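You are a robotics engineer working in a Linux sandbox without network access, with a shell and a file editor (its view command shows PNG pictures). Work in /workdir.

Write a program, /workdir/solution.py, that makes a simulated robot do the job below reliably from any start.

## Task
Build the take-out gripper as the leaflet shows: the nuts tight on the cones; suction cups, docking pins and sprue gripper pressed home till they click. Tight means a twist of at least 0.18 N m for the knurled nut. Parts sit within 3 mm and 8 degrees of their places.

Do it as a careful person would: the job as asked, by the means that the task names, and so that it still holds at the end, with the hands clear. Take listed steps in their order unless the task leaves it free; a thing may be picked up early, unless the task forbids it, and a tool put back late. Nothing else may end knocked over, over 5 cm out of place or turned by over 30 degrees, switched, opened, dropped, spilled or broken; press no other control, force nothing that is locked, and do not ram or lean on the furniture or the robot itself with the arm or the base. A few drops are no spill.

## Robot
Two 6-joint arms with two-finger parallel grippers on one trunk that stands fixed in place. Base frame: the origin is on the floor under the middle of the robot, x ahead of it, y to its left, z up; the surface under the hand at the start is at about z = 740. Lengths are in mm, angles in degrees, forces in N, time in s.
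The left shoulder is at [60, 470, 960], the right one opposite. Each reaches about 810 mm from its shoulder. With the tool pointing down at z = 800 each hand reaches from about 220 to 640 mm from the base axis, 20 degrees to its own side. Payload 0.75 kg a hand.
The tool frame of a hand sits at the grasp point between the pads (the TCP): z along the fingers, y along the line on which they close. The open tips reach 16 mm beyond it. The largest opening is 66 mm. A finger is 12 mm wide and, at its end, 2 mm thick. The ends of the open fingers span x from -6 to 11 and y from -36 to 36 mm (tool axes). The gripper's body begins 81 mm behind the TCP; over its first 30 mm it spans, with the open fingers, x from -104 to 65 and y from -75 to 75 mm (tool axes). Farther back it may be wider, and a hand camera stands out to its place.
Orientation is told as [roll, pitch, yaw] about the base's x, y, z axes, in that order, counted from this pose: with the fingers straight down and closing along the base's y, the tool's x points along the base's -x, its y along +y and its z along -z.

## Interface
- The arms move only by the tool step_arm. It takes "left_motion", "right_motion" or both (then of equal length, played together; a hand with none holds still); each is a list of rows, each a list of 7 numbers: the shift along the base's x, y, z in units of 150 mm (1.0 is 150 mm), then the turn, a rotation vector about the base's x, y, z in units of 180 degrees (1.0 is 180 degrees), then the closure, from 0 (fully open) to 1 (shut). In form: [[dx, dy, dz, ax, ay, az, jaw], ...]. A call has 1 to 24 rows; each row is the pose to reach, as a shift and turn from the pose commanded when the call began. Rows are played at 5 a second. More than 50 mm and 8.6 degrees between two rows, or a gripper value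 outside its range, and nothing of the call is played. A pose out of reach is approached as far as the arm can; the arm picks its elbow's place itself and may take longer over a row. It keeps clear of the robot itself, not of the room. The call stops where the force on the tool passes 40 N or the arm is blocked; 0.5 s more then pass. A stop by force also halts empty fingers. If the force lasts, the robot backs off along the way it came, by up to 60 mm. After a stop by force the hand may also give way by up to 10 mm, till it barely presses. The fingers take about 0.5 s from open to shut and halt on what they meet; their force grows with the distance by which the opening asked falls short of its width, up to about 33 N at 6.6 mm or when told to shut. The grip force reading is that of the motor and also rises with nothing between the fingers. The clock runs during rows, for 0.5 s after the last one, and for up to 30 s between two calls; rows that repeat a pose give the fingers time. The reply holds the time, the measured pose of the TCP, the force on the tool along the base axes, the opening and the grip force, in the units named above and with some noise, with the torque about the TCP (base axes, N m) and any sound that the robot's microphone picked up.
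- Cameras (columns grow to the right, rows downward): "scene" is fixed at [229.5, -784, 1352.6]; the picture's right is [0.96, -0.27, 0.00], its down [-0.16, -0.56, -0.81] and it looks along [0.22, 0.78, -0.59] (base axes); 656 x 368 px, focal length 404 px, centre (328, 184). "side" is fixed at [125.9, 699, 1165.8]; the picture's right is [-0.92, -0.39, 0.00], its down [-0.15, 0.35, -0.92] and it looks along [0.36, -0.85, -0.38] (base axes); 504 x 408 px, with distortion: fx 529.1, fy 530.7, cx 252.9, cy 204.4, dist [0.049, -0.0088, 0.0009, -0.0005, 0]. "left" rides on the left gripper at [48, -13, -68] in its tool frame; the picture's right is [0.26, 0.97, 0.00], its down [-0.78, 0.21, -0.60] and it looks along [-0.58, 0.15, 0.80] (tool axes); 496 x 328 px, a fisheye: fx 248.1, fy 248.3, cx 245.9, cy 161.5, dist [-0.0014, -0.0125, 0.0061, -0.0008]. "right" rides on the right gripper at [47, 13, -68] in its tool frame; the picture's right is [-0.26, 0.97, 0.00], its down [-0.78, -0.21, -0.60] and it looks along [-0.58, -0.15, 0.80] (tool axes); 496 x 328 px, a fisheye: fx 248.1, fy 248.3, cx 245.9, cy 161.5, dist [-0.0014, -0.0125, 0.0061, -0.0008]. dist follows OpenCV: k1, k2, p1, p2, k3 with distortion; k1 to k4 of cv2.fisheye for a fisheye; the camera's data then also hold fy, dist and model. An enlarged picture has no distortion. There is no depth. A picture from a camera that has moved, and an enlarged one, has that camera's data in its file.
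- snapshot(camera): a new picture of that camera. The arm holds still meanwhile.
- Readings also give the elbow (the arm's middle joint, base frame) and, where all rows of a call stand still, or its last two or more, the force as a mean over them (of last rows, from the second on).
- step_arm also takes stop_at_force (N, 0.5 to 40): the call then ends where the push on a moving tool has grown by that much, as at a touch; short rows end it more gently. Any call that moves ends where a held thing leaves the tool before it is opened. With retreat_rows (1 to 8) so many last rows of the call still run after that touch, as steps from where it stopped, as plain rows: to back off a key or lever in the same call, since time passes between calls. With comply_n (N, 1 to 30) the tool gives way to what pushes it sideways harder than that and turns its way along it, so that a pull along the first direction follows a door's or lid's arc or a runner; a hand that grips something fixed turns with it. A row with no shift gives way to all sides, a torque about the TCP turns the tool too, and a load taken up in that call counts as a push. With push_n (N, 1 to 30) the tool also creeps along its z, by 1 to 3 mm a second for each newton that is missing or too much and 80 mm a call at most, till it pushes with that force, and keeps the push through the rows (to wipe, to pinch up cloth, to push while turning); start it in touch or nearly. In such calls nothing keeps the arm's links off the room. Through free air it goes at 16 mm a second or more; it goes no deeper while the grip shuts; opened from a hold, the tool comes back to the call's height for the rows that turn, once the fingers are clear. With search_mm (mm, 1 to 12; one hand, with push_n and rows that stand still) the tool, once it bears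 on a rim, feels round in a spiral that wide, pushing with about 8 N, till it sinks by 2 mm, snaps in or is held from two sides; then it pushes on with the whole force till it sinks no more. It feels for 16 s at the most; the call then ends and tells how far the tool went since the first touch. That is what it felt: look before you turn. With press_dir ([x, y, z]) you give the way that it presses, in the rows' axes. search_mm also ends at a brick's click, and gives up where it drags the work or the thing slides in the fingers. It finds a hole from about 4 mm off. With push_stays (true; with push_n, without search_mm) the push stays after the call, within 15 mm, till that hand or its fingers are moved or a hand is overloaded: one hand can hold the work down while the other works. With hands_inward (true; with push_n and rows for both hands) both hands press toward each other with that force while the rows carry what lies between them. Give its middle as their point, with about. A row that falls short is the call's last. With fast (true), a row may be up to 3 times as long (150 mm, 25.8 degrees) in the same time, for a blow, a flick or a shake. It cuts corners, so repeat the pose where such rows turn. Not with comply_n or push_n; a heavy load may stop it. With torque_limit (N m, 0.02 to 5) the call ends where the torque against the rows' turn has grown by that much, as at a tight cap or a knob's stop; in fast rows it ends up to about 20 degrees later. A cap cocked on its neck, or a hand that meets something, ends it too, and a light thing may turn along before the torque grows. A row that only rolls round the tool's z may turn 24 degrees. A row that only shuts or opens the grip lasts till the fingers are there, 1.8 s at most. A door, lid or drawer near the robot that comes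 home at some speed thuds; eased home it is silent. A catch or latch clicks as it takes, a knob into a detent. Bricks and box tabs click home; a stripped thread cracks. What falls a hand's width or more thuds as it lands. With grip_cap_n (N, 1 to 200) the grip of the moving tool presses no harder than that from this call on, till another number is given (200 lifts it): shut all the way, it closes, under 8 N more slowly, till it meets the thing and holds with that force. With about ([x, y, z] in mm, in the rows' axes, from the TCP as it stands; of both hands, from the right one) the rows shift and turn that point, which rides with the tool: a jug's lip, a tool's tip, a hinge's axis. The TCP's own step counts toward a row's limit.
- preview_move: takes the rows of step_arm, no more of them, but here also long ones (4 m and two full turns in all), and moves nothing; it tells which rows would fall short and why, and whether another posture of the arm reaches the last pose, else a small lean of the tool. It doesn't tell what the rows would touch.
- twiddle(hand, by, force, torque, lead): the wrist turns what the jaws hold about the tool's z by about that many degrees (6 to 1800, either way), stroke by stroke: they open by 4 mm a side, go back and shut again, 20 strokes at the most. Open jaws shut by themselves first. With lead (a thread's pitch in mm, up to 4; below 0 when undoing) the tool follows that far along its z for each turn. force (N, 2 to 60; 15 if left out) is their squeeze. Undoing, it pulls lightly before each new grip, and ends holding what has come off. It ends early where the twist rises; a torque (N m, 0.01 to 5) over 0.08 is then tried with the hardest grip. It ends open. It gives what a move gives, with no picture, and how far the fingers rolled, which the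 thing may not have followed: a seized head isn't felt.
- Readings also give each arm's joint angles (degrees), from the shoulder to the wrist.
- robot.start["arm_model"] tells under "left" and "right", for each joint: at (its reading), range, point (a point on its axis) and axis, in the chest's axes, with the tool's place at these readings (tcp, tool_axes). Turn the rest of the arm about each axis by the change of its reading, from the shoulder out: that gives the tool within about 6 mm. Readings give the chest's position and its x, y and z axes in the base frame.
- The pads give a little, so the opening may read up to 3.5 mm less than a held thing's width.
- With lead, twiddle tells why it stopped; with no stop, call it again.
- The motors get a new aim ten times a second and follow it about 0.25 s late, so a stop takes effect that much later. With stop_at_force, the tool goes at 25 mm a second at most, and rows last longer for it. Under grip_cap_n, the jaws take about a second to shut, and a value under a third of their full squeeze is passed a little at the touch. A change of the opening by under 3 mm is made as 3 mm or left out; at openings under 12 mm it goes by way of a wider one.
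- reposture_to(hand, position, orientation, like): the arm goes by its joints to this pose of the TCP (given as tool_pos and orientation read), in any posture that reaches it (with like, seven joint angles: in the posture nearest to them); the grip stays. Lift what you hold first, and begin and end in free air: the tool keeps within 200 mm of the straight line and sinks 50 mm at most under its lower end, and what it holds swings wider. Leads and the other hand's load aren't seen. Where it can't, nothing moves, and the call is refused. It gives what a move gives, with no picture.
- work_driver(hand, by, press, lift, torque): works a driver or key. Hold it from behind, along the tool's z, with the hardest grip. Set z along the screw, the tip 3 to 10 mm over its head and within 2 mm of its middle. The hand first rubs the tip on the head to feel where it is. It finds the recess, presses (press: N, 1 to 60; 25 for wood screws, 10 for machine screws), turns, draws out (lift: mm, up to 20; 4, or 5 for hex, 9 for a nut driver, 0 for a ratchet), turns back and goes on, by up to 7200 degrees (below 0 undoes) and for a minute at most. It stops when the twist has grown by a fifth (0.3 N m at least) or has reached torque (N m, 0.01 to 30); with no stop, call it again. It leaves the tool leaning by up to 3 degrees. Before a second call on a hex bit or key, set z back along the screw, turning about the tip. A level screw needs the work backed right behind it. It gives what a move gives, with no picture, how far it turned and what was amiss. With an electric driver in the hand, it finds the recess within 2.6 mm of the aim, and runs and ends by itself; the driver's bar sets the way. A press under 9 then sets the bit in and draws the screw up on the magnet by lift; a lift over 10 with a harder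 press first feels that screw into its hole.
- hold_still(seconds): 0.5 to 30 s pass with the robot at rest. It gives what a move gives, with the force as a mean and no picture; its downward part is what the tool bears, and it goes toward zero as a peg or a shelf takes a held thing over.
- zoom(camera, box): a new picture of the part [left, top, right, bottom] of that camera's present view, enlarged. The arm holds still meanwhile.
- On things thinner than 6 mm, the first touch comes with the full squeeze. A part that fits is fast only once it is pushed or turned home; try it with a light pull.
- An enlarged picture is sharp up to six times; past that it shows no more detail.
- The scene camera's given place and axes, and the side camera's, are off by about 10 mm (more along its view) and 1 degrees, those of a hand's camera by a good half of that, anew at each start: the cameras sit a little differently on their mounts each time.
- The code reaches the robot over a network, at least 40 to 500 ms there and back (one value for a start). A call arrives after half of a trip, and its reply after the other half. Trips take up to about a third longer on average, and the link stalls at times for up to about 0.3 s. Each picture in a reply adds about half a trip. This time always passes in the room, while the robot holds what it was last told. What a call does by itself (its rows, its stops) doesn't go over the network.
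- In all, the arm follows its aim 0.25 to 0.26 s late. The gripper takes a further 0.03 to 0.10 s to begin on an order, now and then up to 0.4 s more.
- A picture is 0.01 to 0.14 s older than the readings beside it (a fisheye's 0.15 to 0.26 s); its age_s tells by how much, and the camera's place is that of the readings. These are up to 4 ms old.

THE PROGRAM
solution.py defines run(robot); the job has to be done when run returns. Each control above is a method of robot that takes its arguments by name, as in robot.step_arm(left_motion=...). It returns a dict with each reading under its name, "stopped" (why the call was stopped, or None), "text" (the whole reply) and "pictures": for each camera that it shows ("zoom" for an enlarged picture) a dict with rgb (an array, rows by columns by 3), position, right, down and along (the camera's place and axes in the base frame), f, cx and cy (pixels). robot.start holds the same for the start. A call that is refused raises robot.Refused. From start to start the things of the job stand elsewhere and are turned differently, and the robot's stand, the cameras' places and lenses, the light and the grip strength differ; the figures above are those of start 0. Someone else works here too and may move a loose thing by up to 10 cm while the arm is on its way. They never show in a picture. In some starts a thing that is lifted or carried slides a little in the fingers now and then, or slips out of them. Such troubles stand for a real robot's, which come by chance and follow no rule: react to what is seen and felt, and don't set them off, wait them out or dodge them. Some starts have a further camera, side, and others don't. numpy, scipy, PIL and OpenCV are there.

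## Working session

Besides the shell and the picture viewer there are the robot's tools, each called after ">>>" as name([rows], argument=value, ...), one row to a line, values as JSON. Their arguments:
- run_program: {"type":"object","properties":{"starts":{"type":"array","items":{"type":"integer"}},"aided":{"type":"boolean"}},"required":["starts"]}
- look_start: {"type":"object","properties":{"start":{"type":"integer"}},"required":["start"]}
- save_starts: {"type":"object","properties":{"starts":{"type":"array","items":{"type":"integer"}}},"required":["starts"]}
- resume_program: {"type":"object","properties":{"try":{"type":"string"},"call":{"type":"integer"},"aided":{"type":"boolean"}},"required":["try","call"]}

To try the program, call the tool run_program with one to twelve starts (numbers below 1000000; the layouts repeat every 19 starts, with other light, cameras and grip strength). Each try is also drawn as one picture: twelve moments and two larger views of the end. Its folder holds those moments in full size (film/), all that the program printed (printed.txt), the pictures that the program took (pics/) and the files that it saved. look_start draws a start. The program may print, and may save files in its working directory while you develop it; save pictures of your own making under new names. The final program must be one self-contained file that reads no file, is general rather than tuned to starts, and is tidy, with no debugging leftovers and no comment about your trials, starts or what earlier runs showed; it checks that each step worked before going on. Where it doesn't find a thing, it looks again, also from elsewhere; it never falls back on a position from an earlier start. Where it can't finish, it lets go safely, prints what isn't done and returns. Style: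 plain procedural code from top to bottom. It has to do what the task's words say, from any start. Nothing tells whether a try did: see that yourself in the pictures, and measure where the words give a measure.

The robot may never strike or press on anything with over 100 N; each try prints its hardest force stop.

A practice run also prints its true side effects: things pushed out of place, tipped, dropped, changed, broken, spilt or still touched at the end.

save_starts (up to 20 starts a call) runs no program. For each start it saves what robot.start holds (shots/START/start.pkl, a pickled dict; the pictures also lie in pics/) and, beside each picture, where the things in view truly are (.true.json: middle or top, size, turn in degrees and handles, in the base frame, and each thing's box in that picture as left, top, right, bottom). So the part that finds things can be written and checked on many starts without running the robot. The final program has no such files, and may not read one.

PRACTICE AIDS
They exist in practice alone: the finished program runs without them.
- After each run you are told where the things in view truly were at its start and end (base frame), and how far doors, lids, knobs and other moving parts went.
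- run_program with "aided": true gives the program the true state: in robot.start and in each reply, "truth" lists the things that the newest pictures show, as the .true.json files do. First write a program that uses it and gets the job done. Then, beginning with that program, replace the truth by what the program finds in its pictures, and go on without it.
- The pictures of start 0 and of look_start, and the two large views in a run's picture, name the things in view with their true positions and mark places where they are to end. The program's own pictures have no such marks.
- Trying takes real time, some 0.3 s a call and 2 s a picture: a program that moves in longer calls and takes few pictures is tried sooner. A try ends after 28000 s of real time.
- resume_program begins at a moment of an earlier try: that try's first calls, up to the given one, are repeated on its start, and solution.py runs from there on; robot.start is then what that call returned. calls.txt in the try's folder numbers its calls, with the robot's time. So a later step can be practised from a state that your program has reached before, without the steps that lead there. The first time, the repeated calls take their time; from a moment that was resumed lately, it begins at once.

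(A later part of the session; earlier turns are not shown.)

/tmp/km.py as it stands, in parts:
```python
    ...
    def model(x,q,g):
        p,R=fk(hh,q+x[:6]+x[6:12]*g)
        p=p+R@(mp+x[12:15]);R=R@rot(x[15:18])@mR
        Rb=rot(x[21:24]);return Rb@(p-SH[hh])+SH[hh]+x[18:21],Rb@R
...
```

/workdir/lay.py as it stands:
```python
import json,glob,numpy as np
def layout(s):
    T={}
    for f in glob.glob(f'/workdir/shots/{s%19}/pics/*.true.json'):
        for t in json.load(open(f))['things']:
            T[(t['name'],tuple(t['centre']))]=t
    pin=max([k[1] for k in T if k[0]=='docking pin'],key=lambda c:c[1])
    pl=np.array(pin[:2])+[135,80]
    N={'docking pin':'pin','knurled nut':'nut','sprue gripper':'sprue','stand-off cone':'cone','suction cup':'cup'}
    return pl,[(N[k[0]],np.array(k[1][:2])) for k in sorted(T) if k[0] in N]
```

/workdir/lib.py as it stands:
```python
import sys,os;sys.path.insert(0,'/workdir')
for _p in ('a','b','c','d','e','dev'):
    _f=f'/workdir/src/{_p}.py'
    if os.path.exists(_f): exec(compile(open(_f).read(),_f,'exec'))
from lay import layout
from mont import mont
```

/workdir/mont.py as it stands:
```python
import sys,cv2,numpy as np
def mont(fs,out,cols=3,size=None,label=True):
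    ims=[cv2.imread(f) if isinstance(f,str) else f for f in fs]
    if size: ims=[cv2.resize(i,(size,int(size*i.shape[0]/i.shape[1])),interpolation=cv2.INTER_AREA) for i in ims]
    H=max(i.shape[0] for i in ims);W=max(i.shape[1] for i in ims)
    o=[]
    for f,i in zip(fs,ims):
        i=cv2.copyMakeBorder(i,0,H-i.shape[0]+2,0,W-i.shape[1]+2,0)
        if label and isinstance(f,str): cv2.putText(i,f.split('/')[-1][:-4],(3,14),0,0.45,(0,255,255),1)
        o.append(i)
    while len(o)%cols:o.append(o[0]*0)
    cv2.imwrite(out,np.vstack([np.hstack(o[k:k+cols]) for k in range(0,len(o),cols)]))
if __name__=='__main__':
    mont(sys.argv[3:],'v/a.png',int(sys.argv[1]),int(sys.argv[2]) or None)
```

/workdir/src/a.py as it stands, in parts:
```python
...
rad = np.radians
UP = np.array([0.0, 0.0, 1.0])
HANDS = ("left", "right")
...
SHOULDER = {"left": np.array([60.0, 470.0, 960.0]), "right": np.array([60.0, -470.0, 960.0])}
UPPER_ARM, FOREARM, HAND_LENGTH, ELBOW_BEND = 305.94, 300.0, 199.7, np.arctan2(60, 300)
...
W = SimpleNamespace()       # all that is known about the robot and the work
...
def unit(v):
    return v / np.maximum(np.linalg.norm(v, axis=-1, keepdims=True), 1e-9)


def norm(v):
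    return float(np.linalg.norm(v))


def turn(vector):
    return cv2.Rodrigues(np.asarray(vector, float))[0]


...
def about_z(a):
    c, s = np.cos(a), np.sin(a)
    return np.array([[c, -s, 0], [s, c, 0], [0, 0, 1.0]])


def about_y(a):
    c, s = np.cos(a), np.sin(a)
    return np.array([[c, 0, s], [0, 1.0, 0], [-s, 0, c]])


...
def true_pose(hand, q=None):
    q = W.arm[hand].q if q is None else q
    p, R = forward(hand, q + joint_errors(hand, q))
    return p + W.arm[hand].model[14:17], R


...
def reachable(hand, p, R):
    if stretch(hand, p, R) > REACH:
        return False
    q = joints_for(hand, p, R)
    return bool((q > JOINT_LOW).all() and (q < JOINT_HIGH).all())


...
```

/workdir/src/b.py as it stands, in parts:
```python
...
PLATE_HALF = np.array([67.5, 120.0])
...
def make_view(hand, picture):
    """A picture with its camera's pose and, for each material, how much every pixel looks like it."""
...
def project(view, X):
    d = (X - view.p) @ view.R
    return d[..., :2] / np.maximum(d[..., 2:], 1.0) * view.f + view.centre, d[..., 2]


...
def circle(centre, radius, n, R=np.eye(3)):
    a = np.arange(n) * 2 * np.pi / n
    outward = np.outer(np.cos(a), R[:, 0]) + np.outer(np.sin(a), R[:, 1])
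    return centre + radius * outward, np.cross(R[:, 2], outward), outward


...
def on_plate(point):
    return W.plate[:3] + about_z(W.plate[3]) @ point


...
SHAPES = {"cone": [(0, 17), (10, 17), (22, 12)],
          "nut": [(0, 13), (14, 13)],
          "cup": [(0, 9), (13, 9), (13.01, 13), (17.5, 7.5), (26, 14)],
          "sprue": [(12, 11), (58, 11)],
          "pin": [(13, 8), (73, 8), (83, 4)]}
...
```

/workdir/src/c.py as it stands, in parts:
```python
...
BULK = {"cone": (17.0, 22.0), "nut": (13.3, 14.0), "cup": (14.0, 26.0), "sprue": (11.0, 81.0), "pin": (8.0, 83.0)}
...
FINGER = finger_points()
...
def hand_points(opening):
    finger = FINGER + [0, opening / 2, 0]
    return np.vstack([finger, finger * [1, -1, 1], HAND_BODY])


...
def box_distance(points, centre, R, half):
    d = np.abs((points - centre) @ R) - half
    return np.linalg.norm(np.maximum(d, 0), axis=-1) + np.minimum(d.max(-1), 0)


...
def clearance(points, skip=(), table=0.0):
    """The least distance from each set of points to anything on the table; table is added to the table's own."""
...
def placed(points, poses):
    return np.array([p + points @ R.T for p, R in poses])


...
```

View /workdir/v/a.png

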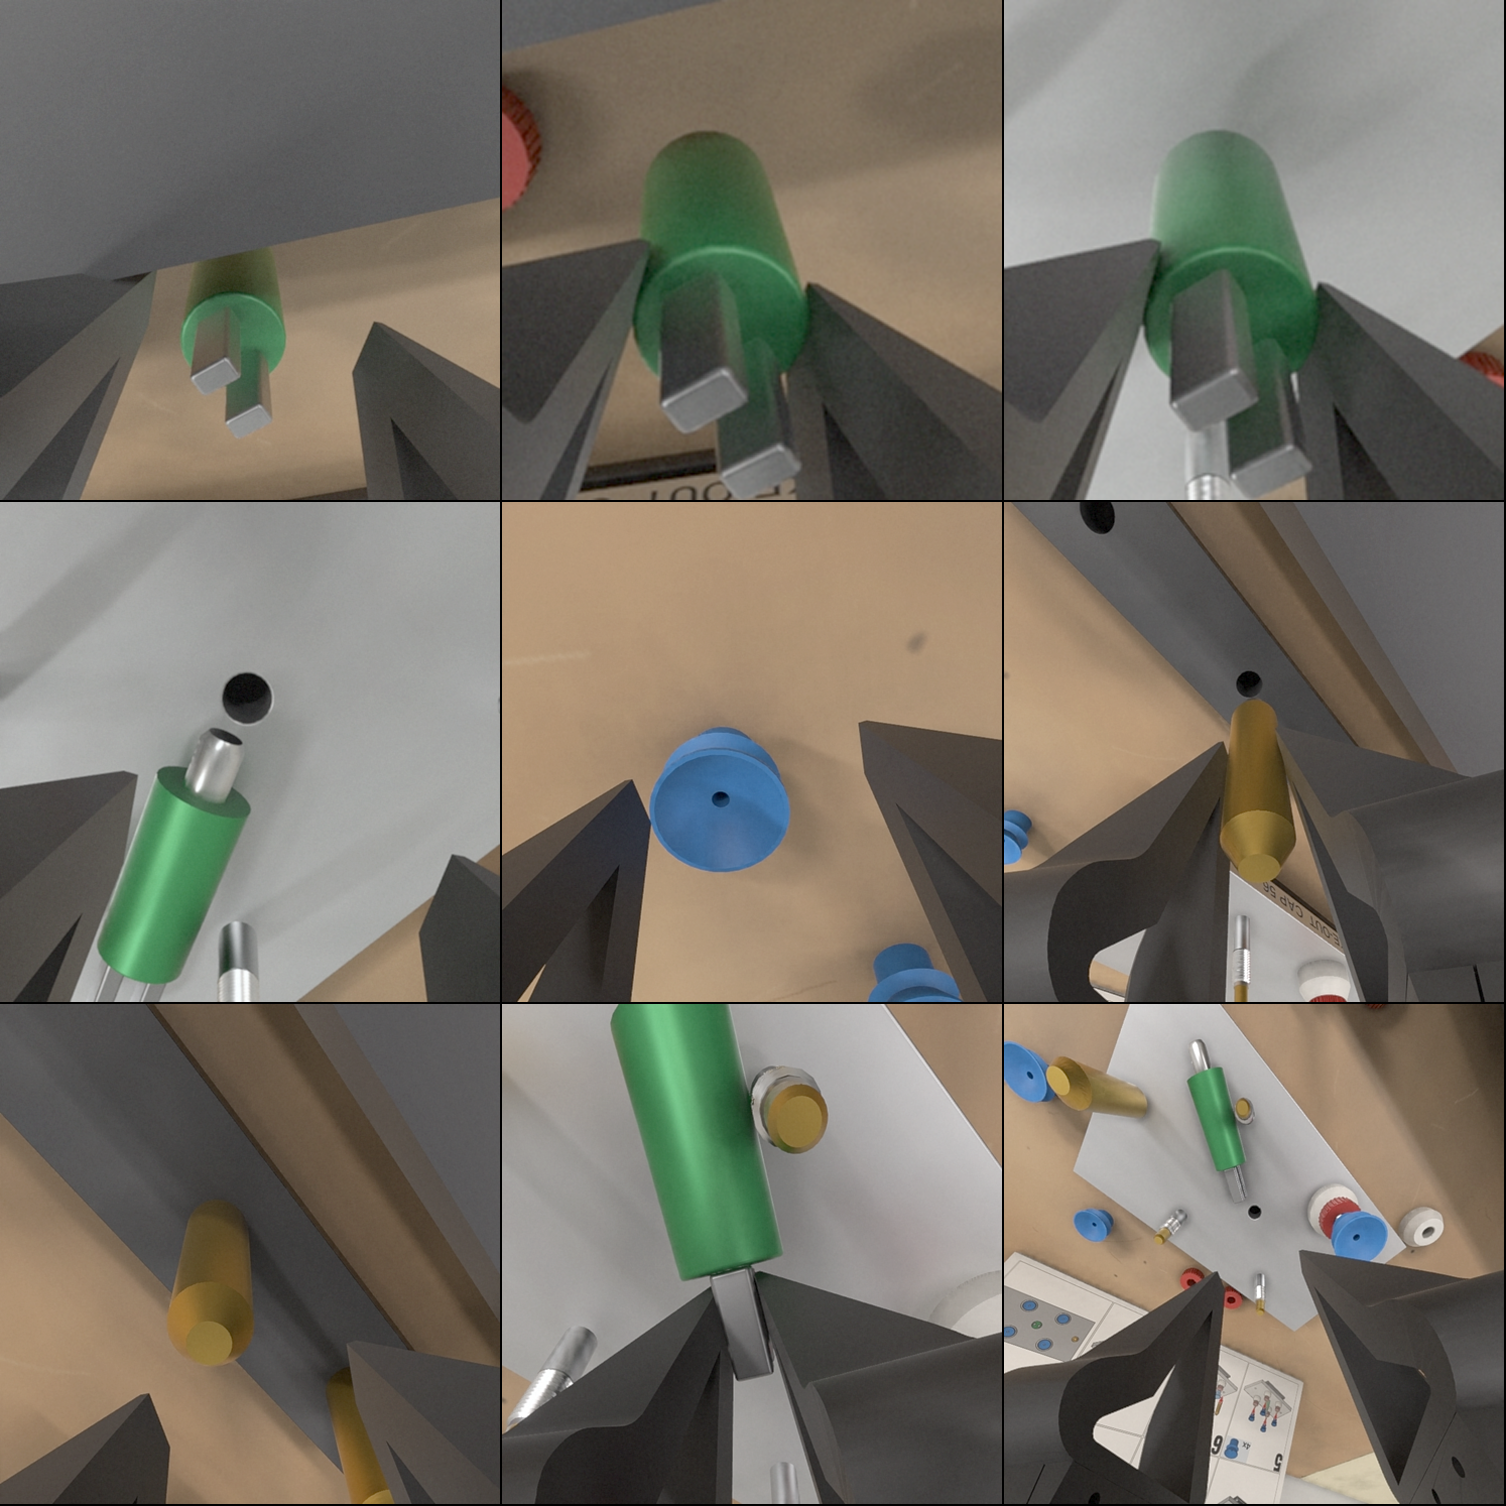

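```bash
cd /workdir; python3 - <<'E'
import cv2,numpy as np,glob
from mont import mont
fs=[f for f in sorted(glob.glob('runs/00[3-9]_start*/pics/*zoom.png')) if cv2.imread(f).shape[:2]!=(496,496)]
print(len(fs),fs[:40])
ims=[]
for f in fs[::max(1,len(fs)//9)][:9]:
    im=cv2.imread(f); im=(255*(im/255.)**.55).astype(np.uint8); cv2.putText(im,f[5:],(3,14),0,.45,(0,255,255)); ims.append(im)
mont(ims,'v/a.png',3,500)
E
```

```text
31 ['runs/003_start0/pics/010_zoom.png', 'runs/005_start0/pics/001_zoom.png', 'runs/005_start0/pics/002_zoom.png', 'runs/005_start0/pics/003_zoom.png', 'runs/005_start0/pics/004_zoom.png', 'runs/005_start0/pics/005_zoom.png', 'runs/005_start0/pics/006_zoom.png', 'runs/005_start0/pics/010_zoom.png', 'runs/005_start0/pics/011_zoom.png', 'runs/005_start0/pics/014_zoom.png', 'runs/005_start0/pics/015_zoom.png', 'runs/005_start0/pics/017_zoom.png', 'runs/005_start0/pics/018_zoom.png', 'runs/005_start19/pics/001_zoom.png', 'runs/005_start19/pics/002_zoom.png', 'runs/005_start19/pics/003_zoom.png', 'runs/005_start19/pics/004_zoom.png', 'runs/005_start19/pics/005_zoom.png', 'runs/005_start19/pics/006_zoom.png', 'runs/005_start19/pics/010_zoom.png', 'runs/005_start19/pics/011_zoom.png', 'runs/005_start19/pics/014_zoom.png', 'runs/005_start19/pics/015_zoom.png', 'runs/005_start19/pics/017_zoom.png', 'runs/005_start19/pics/018_zoom.png', 'runs/006_start10/pics/050_zoom.png', 'runs/006_start10/pics/059_zoom.png', 'runs/006_start10/pics/087_zoom.png', 'runs/006_start10/pics/091_zoom.png', 'runs/006_start10/pics/094_zoom.png', 'runs/006_start10/pics/097_zoom.png']
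```

View /workdir/v/a.png

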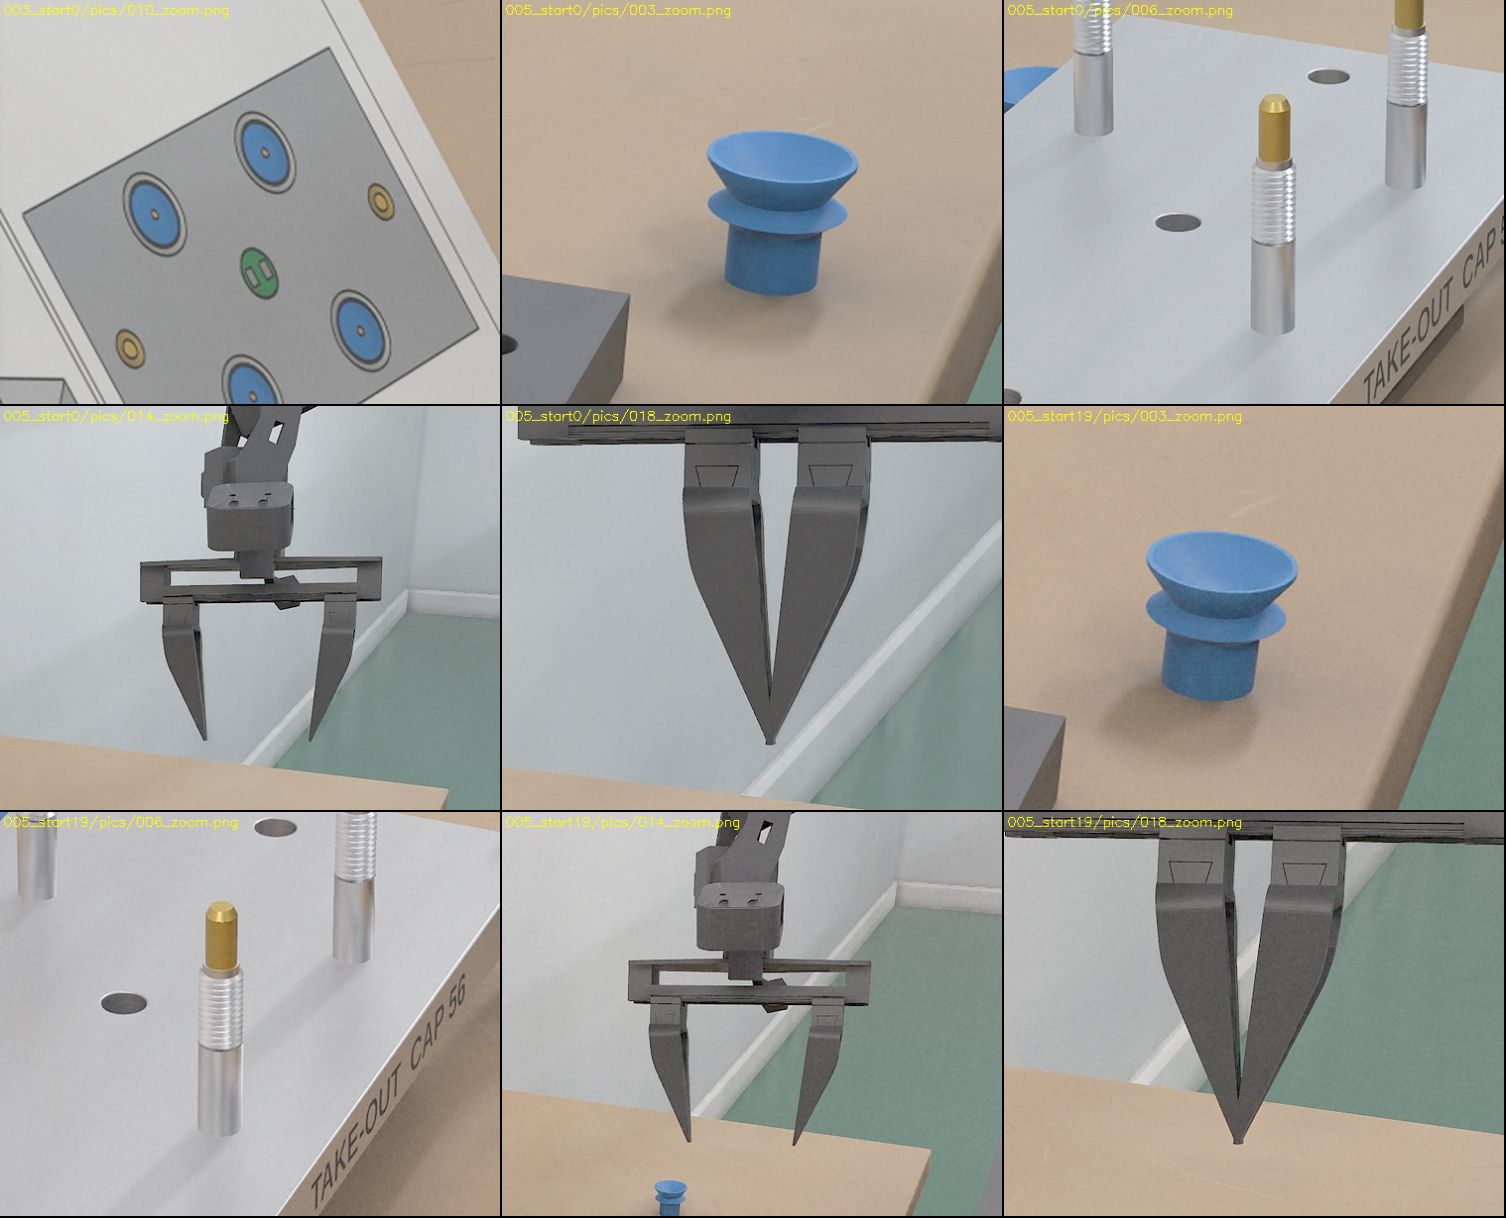

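```bash
cd /workdir; cat > hard.py <<'E'
exec(open('/workdir/lib.py').read())
import json,glob,itertools
def leaflet(s):
    for f in glob.glob(f'/workdir/shots/{s%19}/pics/*.true.json'):
        for t in json.load(open(f))['things']:
            if t['name']=='leaflet':
                yaw=rad(t['yaw']+90); return np.r_[np.array(t['centre'][:2])-96.5*np.array([np.cos(yaw),np.sin(yaw)]),yaw]
def setup(s):
    pl,P=layout(s); W.plate=np.array([*pl,790,0.]); W.leaflet=leaflet(s)
    if W.leaflet is None: W.leaflet=np.array([pl[0]+180,pl[1],0])
    W.parts=[SimpleNamespace(kind=k,foot=np.r_[xy,745. if k=='pin' else 740.]) for k,xy in P]
    W.arm={h:SimpleNamespace(model=np.zeros(17),held=None) for h in HANDS}
def about_x(a): return turn([a,0,0])
def search(part,mode):
    r,H=BULK[part.kind]; best=[]
    for h in HANDS:
      for hd in range(0,360,10):
        C=[];K=[]
        for tilt in range(-45,46,5):
          for roll in ((0,) if mode in('plain','high','off') else (-30,-20,-10,0,10,20,30)):
            R=about_z(rad(hd))@about_x(rad(roll))@about_y(np.pi-rad(tilt)); t=abs(rad(tilt))
            low=2.5+5.5*np.sin(t)+5*np.cos(t)
            if mode=='tip':
                for off in ((0,0),):
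                    p=part.foot+(H-1)*UP-16*R[:,2]
                    if reachable(h,p,R): C.append((p,R));K.append((h,hd,tilt,roll))
                continue
            hs={'plain':{'cone':low,'nut':low,'cup':15,'sprue':33,'pin':48},}.get(mode,{'cone':low+3,'nut':low+5,'cup':low+19,'sprue':50,'pin':62})
            for dx in ((0,) if mode in('plain','high') else (-4,0,4)):
                p=part.foot+hs[part.kind]*UP-11*R[:,2]+dx*R[:,0]
                if reachable(h,p,R): C.append((p,R));K.append((h,hd,tilt,roll,dx))
        if C:
            d=clearance(placed(hand_points(0 if mode=='tip' else 2*r+8),C),[part],30); i=d.argmax(); best.append((round(d[i],1),K[i]))
    return max(best) if best else None
if __name__=='__main__':
  for s in range(19):
    setup(s)
    for part in W.parts:
        b=search(part,'plain')
        if b is None or b[0]<6:
            print(s,part.kind,part.foot[:2],part.foot[:2]-W.plate[:2],'plain',b,*[f'\n      {m} {search(part,m)}' for m in ('high','off','roll','tip')],flush=True)
E
time python3 hard.py 2>&1 | sed 's/np.float64//g'
```

```text
0 cone [544. -21.] [89. 39.] plain ((-14.3), ('right', 190, -25, 0, 0)) 
      high ((-12.9), ('right', 180, -30, 0, 0)) 
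      off ((-10.7), ('right', 190, -25, 0, 4)) 
      roll ((0.3), ('right', 190, -5, -30, 0)) 
      tip ((3.7), ('right', 190, -5, -30))
2 cup [500.  47.] [ 95. -93.] plain ((1.1), ('left', 180, -10, 0, 0)) 
      high ((6.9), ('left', 180, -10, 0, 0)) 
      off ((10.6), ('left', 180, -10, 0, 4)) 
      roll ((21.8), ('left', 180, 15, 30, 4)) 
      tip ((20.1), ('left', 180, 15, 30))
3 cone [614.  63.] [109. 123.] plain ((2.2), ('left', 290, 40, 0, 0)) 
      high ((2.2), ('left', 290, 40, 0, 0)) 
      off ((2.2), ('left', 290, 45, 0, -4)) 
      roll ((25.0), ('left', 210, -5, 30, 4)) 
      tip ((29.6), ('left', 110, -45, 10))
4 nut [571.   4.] [116.  64.] plain ((-5.2), ('left', 280, 45, 0, 0)) 
      high ((-5.1), ('left', 280, 45, 0, 0)) 
      off ((-3.2), ('left', 330, 30, 0, -4)) 
      roll ((11.6), ('left', 170, -20, 30, 4)) 
      tip ((15.1), ('left', 340, 20, -30))
5 cup [565. -38.] [110. -28.] plain ((-1.1), ('right', 10, 25, 0, 0)) 
      high ((2.7), ('right', 270, -35, 0, 0)) 
      off ((6.1), ('right', 200, -25, 0, 4)) 
      roll ((21.0), ('right', 190, -10, -30, 4)) 
      tip ((20.7), ('right', 20, 15, 30))
7 cone [643. 139.] [88. 49.] plain ((-15.3), ('left', 350, 25, 0, 0)) 
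      high ((-12.9), ('left', 180, -30, 0, 0)) 
      off ((-10.9), ('left', 180, -30, 0, 4)) 
      roll ((-6.6), ('left', 350, 20, -20, -4)) 
      tip ((-2.6), ('left', 340, 20, -20))
8 cone [547. -39.] [92. 71.] plain ((-10.2), ('right', 190, -20, 0, 0)) 
      high ((-9.4), ('right', 190, -20, 0, 0)) 
      off ((-5.9), ('right', 190, -20, 0, 4)) 
      roll ((4.9), ('right', 190, -5, -30, 4)) 
      tip ((6.3), ('right', 190, -5, -30))
9 nut [ 597. -109.] [ 92. -49.] plain ((-8.1), ('right', 180, -20, 0, 0)) 
      high ((-5.2), ('right', 180, -20, 0, 0)) 
      off ((-3.9), ('right', 180, -20, 0, 4)) 
      roll ((3.5), ('right', 190, -10, -20, 4)) 
      tip ((3.5), ('right', 10, 5, 30))
10 nut [204. -36.] [-151.  -26.] plain ((0.9), ('right', 180, 15, 0, 0)) 
      high ((1.1), ('right', 0, -30, 0, 0)) 
      off ((1.7), ('right', 0, -30, 0, -4)) 
      roll ((3.7), ('right', 290, 0, -30, -4)) 
      tip ((13.6), ('right', 200, 20, 0))
11 nut [608.  35.] [103.  45.] plain ((-15.0), ('left', 340, 35, 0, 0)) 
      high ((-13.0), ('left', 350, 40, 0, 0)) 
      off ((-10.4), ('left', 350, 40, 0, -4)) 
      roll ((-0.8), ('left', 150, -35, 30, 4)) 
      tip ((0.5), ('left', 340, 25, -20))
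12 nut [ 228. -206.] [-177. -146.] plain ((4.1), ('right', 0, -10, 0, 0)) 
      high ((6.7), ('right', 180, 15, 0, 0)) 
      off ((9.0), ('right', 180, 15, 0, -4)) 
      roll ((9.0), ('right', 180, 15, 0, -4)) 
      tip ((6.5), ('right', 140, 20, -10))
14 cone [583. -20.] [128. -60.] plain ((1.8), ('right', 260, -45, 0, 0)) 
      high ((1.9), ('right', 260, -45, 0, 0)) 
      off ((1.9), ('right', 260, -45, 0, 0)) 
      roll ((19.0), ('right', 190, -15, -30, -4)) 
      tip ((27.4), ('right', 270, -35, 10))
15 cup [ 625. -143.] [  70. -133.] plain ((-5.3), ('right', 250, -25, 0, 0)) 
      high ((-5.3), ('right', 250, -25, 0, 0)) 
      off ((-4.4), ('right', 250, -25, 0, 4)) 
      roll ((3.8), ('right', 330, -10, 30, -4)) 
      tip ((9.7), ('right', 250, -45, -20))
16 cup [604.   7.] [ 99. -33.] plain ((-17.3), ('left', 330, 40, 0, 0)) 
      high ((-7.9), ('left', 340, 40, 0, 0)) 
      off ((-5.3), ('left', 340, 40, 0, -4)) 
      roll ((0.4), ('left', 340, 30, -30, -4)) 
      tip ((0.9), ('left', 250, 25, 30))
17 nut [512. -10.] [107.   0.] plain ((2.4), ('right', 280, -40, 0, 0)) 
      high ((3.3), ('right', 280, -40, 0, 0)) 
      off ((3.4), ('right', 280, -40, 0, -4)) 
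      roll ((16.6), ('left', 170, -5, 30, 4)) 
      tip ((18.4), ('right', 190, -5, -20))
17 sprue [385. 121.] [-20. 131.] plain ((4.1), ('left', 270, 20, 0, 0)) 
      high ((4.3), ('left', 270, 5, 0, 0)) 
      off ((8.1), ('left', 270, 15, 0, 4)) 
      roll ((8.1), ('left', 270, 15, 0, 4)) 
      tip ((32.0), ('left', 270, 20, 0))
18 cone [422.  37.] [-83.  -3.] plain ((4.5), ('right', 180, -15, 0, 0)) 
      high ((6.8), ('right', 180, -15, 0, 0)) 
      off ((7.4), ('left', 180, -10, 0, -4)) 
      roll ((12.4), ('left', 0, 20, -20, 4)) 
      tip ((13.8), ('left', 290, 35, 30))
real	4m14.251s
user	4m8.808s
sys	0m5.534s
```

```bash
cd /workdir; python3 - <<'E'
import cv2,numpy as np,glob
from mont import mont
fs=[f'runs/005_start0/pics/{n}_zoom.png' for n in ('010','011','015','017')]
ims=[]
for f in fs:
    im=cv2.imread(f); im=(255*(im/255.)**.5).astype(np.uint8); cv2.putText(im,f[5:],(3,14),0,.45,(0,255,255)); ims.append(im)
mont(ims,'v/a.png',2,650)
E
```

```text
(no output)
```

View /workdir/v/a.png

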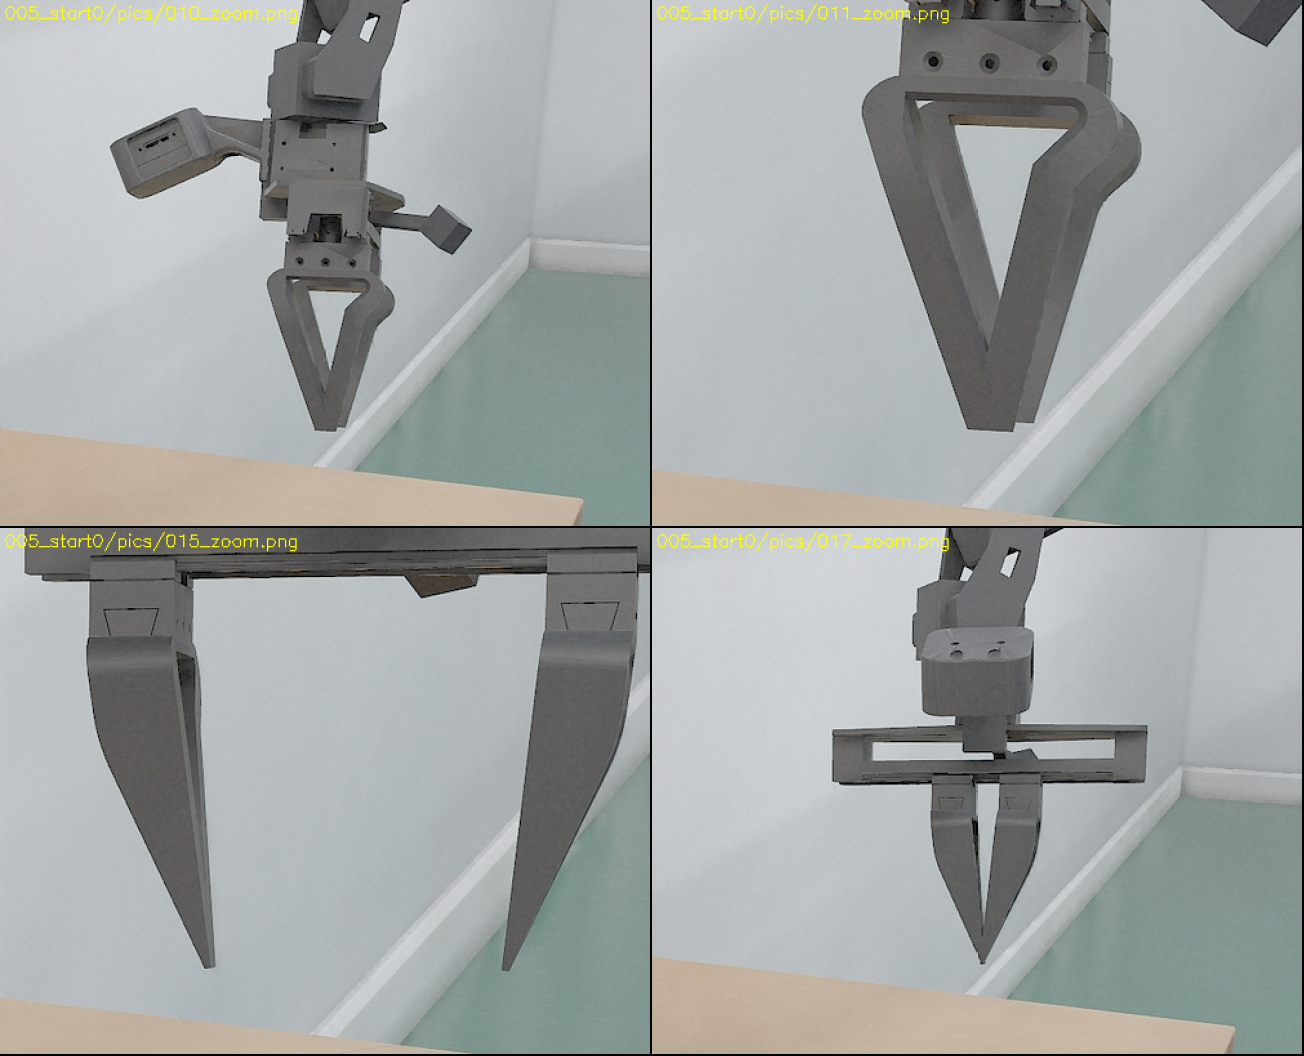

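```bash
cd /workdir; cat > hard2.py <<'E'
exec(open('/workdir/hard.py').read().split("if __name__")[0])
rng=np.random.default_rng(0)
def orient(n,maxlean):
    hd=rng.uniform(0,2*np.pi,n); lean=rng.uniform(0,rad(maxlean),n); spin=rng.uniform(-np.pi,np.pi,n)
    return Rotation.from_euler('ZYZ',np.c_[hd,np.pi-lean,spin]).as_matrix()
TIPC=np.array([[x,y,16.] for x in(-5.5,5.5) for y in(-2,2)])
def best_of(part,h,P,Rs,open_,info):
    ok=np.linalg.norm(P-HAND_LENGTH*Rs[:,:,2]-SHOULDER[h],axis=1)<REACH
    P,Rs,open_,info=P[ok],Rs[ok],open_[ok],info[ok]
    if not len(P): return []
    f=FINGER[np.abs(FINGER[:,0])>=5.4+0.326*np.minimum(16-FINGER[:,2],69)]
    pts=np.concatenate([f+open_[:,None,None]*[0,.5,0],f*[1,-1,1]-open_[:,None,None]*[0,.5,0]],1)
    d=box_distance(P[:,None]+np.einsum('nij,nkj->nki',Rs,pts),on_plate(np.array([0,0,-25.])),np.eye(3),np.r_[PLATE_HALF,25]).min(1)
    out=[]
    for i in np.argsort(-d)[:150]:
        if reachable(h,P[i],Rs[i]):
            c=clearance(placed(hand_points(open_[i]),[(P[i],Rs[i])]),[part],30)[0]; R=Rs[i]
            out.append((round(float(c),1),h,'lean %.0f to %.0f roll %.0f'%(np.degrees(np.arccos(-R[2,2])),np.degrees(np.arctan2(R[1,2],R[0,2])),np.degrees(np.arcsin(R[2,1]))),info[i].round(1).tolist()))
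    return out
def hook(part):
    r,H=BULK[part.kind]; out=[]
    for h in HANDS:
        Rs=orient(60000,60); c=np.einsum('nij,kj->nki',Rs,TIPC); low=c[np.arange(len(c)),c[...,2].argmin(1)]
        P=part.foot+[1.5,0,H-2.5]-low; out+=best_of(part,h,P,Rs,np.zeros(len(P)),np.zeros((len(P),0)))
    return max(out)
def pinch(part,maxoff=5):
    r,H=BULK[part.kind]; out=[]; sh=SHAPES[part.kind]
    S=np.vstack([circle(part.foot+z*UP,rr,24)[0] for z,rr in sh]+[circle(part.foot+z*UP,np.interp(z,*zip(*sh)),24)[0] for z in np.arange(2,H,3)])
    for h in HANDS:
      for rep in range(6):
        n=25000; Rs=orient(n,60); hc=rng.uniform(4,H,n); dx=rng.uniform(-maxoff,maxoff,n)
        P=part.foot+hc[:,None]*UP-16*Rs[:,:,2]+dx[:,None]*Rs[:,:,0]
        k=np.linalg.norm(P-HAND_LENGTH*Rs[:,:,2]-SHOULDER[h],axis=1)<REACH; P,Rs,hc,dx=P[k],Rs[k],hc[k],dx[k]
        if not len(P): continue
        L=np.einsum('nkj,nji->nki',S[None]-P[:,None],Rs); s=16-L[...,2]
        def ext(m):
            ins=(s>m)&(np.abs(L[...,0])<5.5+.326*s-m); y=L[...,1]
            return np.where(ins,y,-99),np.where(ins,y,99)
        a,b=ext(2.); ia,ib=a.argmax(1),b.argmin(1); hi,lo=a.max(1),b.min(1)
        A,B=S[ia]-part.foot,S[ib]-part.foot
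        opp=(unit(A[:,:2])*unit(B[:,:2])).sum(1)<-0.9
        a0,b0=ext(-2.); hi0,lo0=a0.max(1),b0.min(1); width=hi0-lo0
        P=P+((hi0+lo0)/2)[:,None]*Rs[:,:,1]; op=width+7
        tipz=P[:,2]+16*Rs[:,2,2]-5.5*np.abs(Rs[:,2,0])-(op/2+2)*np.abs(Rs[:,2,1])
        k=opp&(hi-lo>0.65*2*r)&(tipz>741.5)&(op<66)
        out+=best_of(part,h,P[k],Rs[k],op[k],np.c_[hc,dx,width,A[:,2],B[:,2]][k])
    return max(out) if out else None
for REACH in (594,601):
  print('REACH',REACH)
  for s,xy in [(0,(544,-21)),(7,(643,139)),(8,(547,-39)),(4,(571,4)),(9,(597,-109)),(11,(608,35)),(17,(512,-10)),(10,(204,-36)),(5,(565,-38)),(15,(625,-143)),(16,(604,7))]:
    setup(s); part=min(W.parts,key=lambda p:norm(p.foot[:2]-xy))
    print(s,part.kind,'hook',part.kind!='cup' and hook(part),'\n     pinch',pinch(part),flush=True)
E
time python3 hard2.py
```

```text
REACH 594
0 cone hook (9.2, 'right', 'lean 45 to 94 roll -42', []) 
     pinch (-0.7, 'right', 'lean 26 to 79 roll 24', [12.9, -0.1, 33.4, 22.0, 8.0])
7 cone hook (1.1, 'left', 'lean 29 to -62 roll -22', []) 
     pinch (-4.0, 'left', 'lean 26 to -57 roll -18', [14.7, -2.0, 32.3, 14.0, 22.0])
8 cone hook (13.3, 'right', 'lean 30 to 90 roll -29', []) 
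     pinch (4.1, 'right', 'lean 25 to 88 roll -25', [13.9, 0.7, 33.3, 10.0, 22.0])
4 nut hook (19.1, 'left', 'lean 50 to -82 roll 43', []) 
     pinch (6.9, 'left', 'lean 28 to -46 roll 16', [8.9, 1.6, 27.9, 14.0, 8.0])
9 nut hook (9.2, 'right', 'lean 35 to 89 roll 34', []) 
     pinch (-0.6, 'right', 'lean 16 to 45 roll -10', [8.1, 2.9, 27.0, 8.0, 14.0])
11 nut hook (2.0, 'left', 'lean 42 to -70 roll 26', []) 
     pinch (-5.5, 'left', 'lean 30 to -40 roll 12', [7.8, 0.2, 27.2, 14.0, 8.0])
17 nut hook (17.2, 'right', 'lean 27 to 93 roll -27', []) 
     pinch (11.5, 'right', 'lean 15 to 44 roll -9', [8.6, 4.9, 26.9, 11.0, 14.0])
10 nut hook (-70.4, 'right', 'lean 50 to -56 roll -50', []) 
     pinch (-29.0, 'right', 'lean 10 to -7 roll 1', [11.6, -4.5, 26.0, 14.0, 14.0])
5 cup hook False 
     pinch (18.2, 'right', 'lean 29 to 70 roll -24', [15.9, 4.7, 30.0, 13.0, 26.0])
15 cup hook False 
     pinch (5.9, 'right', 'lean 31 to 80 roll 29', [16.4, -4.1, 29.8, 26.0, 13.0])
16 cup hook False 
     pinch (-3.9, 'left', 'lean 39 to -59 roll -25', [16.8, 0.5, 29.9, 13.0, 26.0])
REACH 601
0 cone hook (8.8, 'right', 'lean 30 to 87 roll -29', []) 
     pinch (2.2, 'right', 'lean 21 to 72 roll 18', [14.4, -4.6, 32.3, 22.0, 14.0])
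7 cone hook (2.2, 'left', 'lean 28 to -64 roll -23', []) 
     pinch (-3.7, 'left', 'lean 24 to -56 roll -16', [13.7, -2.1, 32.4, 14.0, 20.0])
8 cone hook (12.1, 'right', 'lean 24 to 85 roll -23', []) 
     pinch (7.0, 'right', 'lean 20 to 77 roll -18', [14.8, 4.2, 31.9, 14.0, 22.0])
4 nut hook (17.5, 'left', 'lean 53 to -82 roll 10', []) 
     pinch (4.1, 'left', 'lean 29 to -50 roll -15', [6.9, -4.8, 28.0, 8.0, 14.0])
9 nut hook (7.7, 'right', 'lean 28 to 84 roll 26', []) 
     pinch (1.3, 'right', 'lean 16 to 52 roll 12', [8.3, -4.7, 27.2, 14.0, 11.0])
11 nut hook (3.6, 'left', 'lean 46 to -73 roll 36', []) 
     pinch (-4.7, 'left', 'lean 32 to -48 roll -15', [8.9, -1.3, 27.3, 8.0, 14.0])
17 nut hook (18.6, 'left', 'lean 32 to -89 roll 31', []) 
     pinch (10.5, 'right', 'lean 13 to 42 roll -7', [9.3, 4.1, 26.5, 11.0, 14.0])
10 nut hook (-67.1, 'left', 'lean 57 to -60 roll 56', []) 
     pinch (-28.9, 'left', 'lean 10 to -14 roll 3', [10.9, -3.7, 26.1, 14.0, 14.0])
5 cup hook False 
     pinch (19.8, 'right', 'lean 28 to 76 roll -26', [16.0, 3.9, 29.9, 13.0, 26.0])
15 cup hook False 
     pinch (2.0, 'right', 'lean 43 to 82 roll -35', [14.3, 0.5, 30.8, 13.0, 26.0])
16 cup hook False 
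     pinch (-2.8, 'left', 'lean 37 to -53 roll -17', [20.4, -2.0, 29.2, 26.0, 26.0])
real	2m16.865s
user	1m41.475s
sys	0m35.465s
```

```bash
cd /workdir; cat > hard3.py <<'E'
src=open('/workdir/hard2.py').read().split("for REACH in")[0]
src=src.replace("<-0.9","<OPP").replace("ext(2.)","ext(1.5)").replace("width+7","width+5").replace("0.65*2*r","0.6*2*r").replace("n=25000","n=12000").replace("range(6)","range(14)").replace("hc=rng.uniform(4,H,n)","hc=rng.uniform(H-16,H,n)")
exec(src)
for REACH,OPP in ((598,-.75),(598,-.5)):
  print('REACH',REACH,OPP)
  for s,xy in [(0,(544,-21)),(7,(643,139)),(11,(608,35)),(15,(625,-143)),(16,(604,7))]:
    setup(s); part=min(W.parts,key=lambda p:norm(p.foot[:2]-xy))
    print(s,part.kind,'pinch',pinch(part,13),flush=True)
E
time python3 hard3.py
```

```text
REACH 598 -0.75
0 cone pinch (3.0, 'right', 'lean 26 to 74 roll -23', [14.0, 6.6, 33.3, 10.0, 22.0])
7 cone pinch (-3.3, 'left', 'lean 25 to -49 roll 16', [10.7, 6.7, 33.3, 20.0, 10.0])
11 nut pinch (-2.6, 'left', 'lean 33 to -39 roll 12', [8.0, 7.1, 27.1, 14.0, 11.0])
15 cup pinch (7.8, 'right', 'lean 38 to 81 roll 33', [16.4, -4.5, 29.6, 26.0, 13.0])
16 cup pinch (-3.2, 'left', 'lean 37 to -46 roll -18', [18.0, -3.9, 29.6, 26.0, 26.0])
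REACH 598 -0.5
0 cone pinch (4.7, 'right', 'lean 25 to 83 roll -24', [14.7, 4.4, 32.1, 10.0, 22.0])
7 cone pinch (-2.3, 'left', 'lean 29 to -60 roll -24', [13.3, -9.0, 32.0, 11.0, 22.0])
11 nut pinch (-0.0, 'left', 'lean 33 to -38 roll -16', [4.8, -12.3, 26.6, 11.0, 14.0])
15 cup pinch (10.9, 'right', 'lean 39 to 84 roll 34', [16.2, -5.6, 29.5, 26.0, 13.0])
16 cup pinch (-2.8, 'left', 'lean 40 to -57 roll -22', [18.4, -5.1, 29.9, 26.0, 26.0])
real	0m52.058s
user	0m50.053s
sys	0m2.164s
```

```bash
cd /workdir; cat > off.py <<'E'
exec(open('/workdir/lib.py').read())
import glob,json
def load(run):
    L,st=pickle.load(open(f'/workdir/runs/{run}/log.pkl','rb')); vars(W).update(st); return L
def views(L,tags=None):
    for e in L:
        if e['name']=='zoom' and e['kw']['camera'] in HANDS and (tags is None or e['tag'] in tags):
            v=make_view(e['kw']['camera'],e['r']['pictures']['zoom']); v.n=e['n']; v.tag=e['tag']; yield v
def bgr(v,g=1.): return (255*(v.rgb[...,::-1]/255.)**g).astype(np.uint8).copy()
E
cat > t1.py <<'E'
exec(open('/workdir/off.py').read())
ims=[]
for s in range(19,31):
    L=load(f'010_start{s}'); V=list(views(L,['survey']))
    for v in (V[2],V[6]):
        p,R=true_pose(v.hand,v.q); k=3; im=cv2.resize(bgr(v,.55),None,fx=k,fy=k,interpolation=cv2.INTER_CUBIC); crops=[]
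        for sg in (-1,1):
            pts=np.array([[x*(5.5+.326*t),sg*(33+(0.08*t if y==0 else 2+.44*t)),16-t] for t in (0,10) for x in (-1,1) for y in (0,1)])
            uv=(project(v,p+pts@R.T)[0]+.5)*k-.5
            for i,j in ((0,1),(2,3),(0,2),(1,3),(0,4),(1,5),(2,6),(3,7)): cv2.line(im,tuple(uv[i].round().astype(int)),tuple(uv[j].round().astype(int)),(0,255,0),1)
            c=uv[:4].mean(0).astype(int); crops.append(im[c[1]-70:c[1]+80,c[0]-65:c[0]+65].copy())
        o=np.hstack(crops); cv2.putText(o,f"{s}{v.hand[0]} {W.arm[v.hand].model[8:11].round(0)}",(2,12),0,.45,(0,255,255)); ims.append(o)
mont(ims,'v/a.png',6)
E
python3 t1.py
```

```text
(no output)
```

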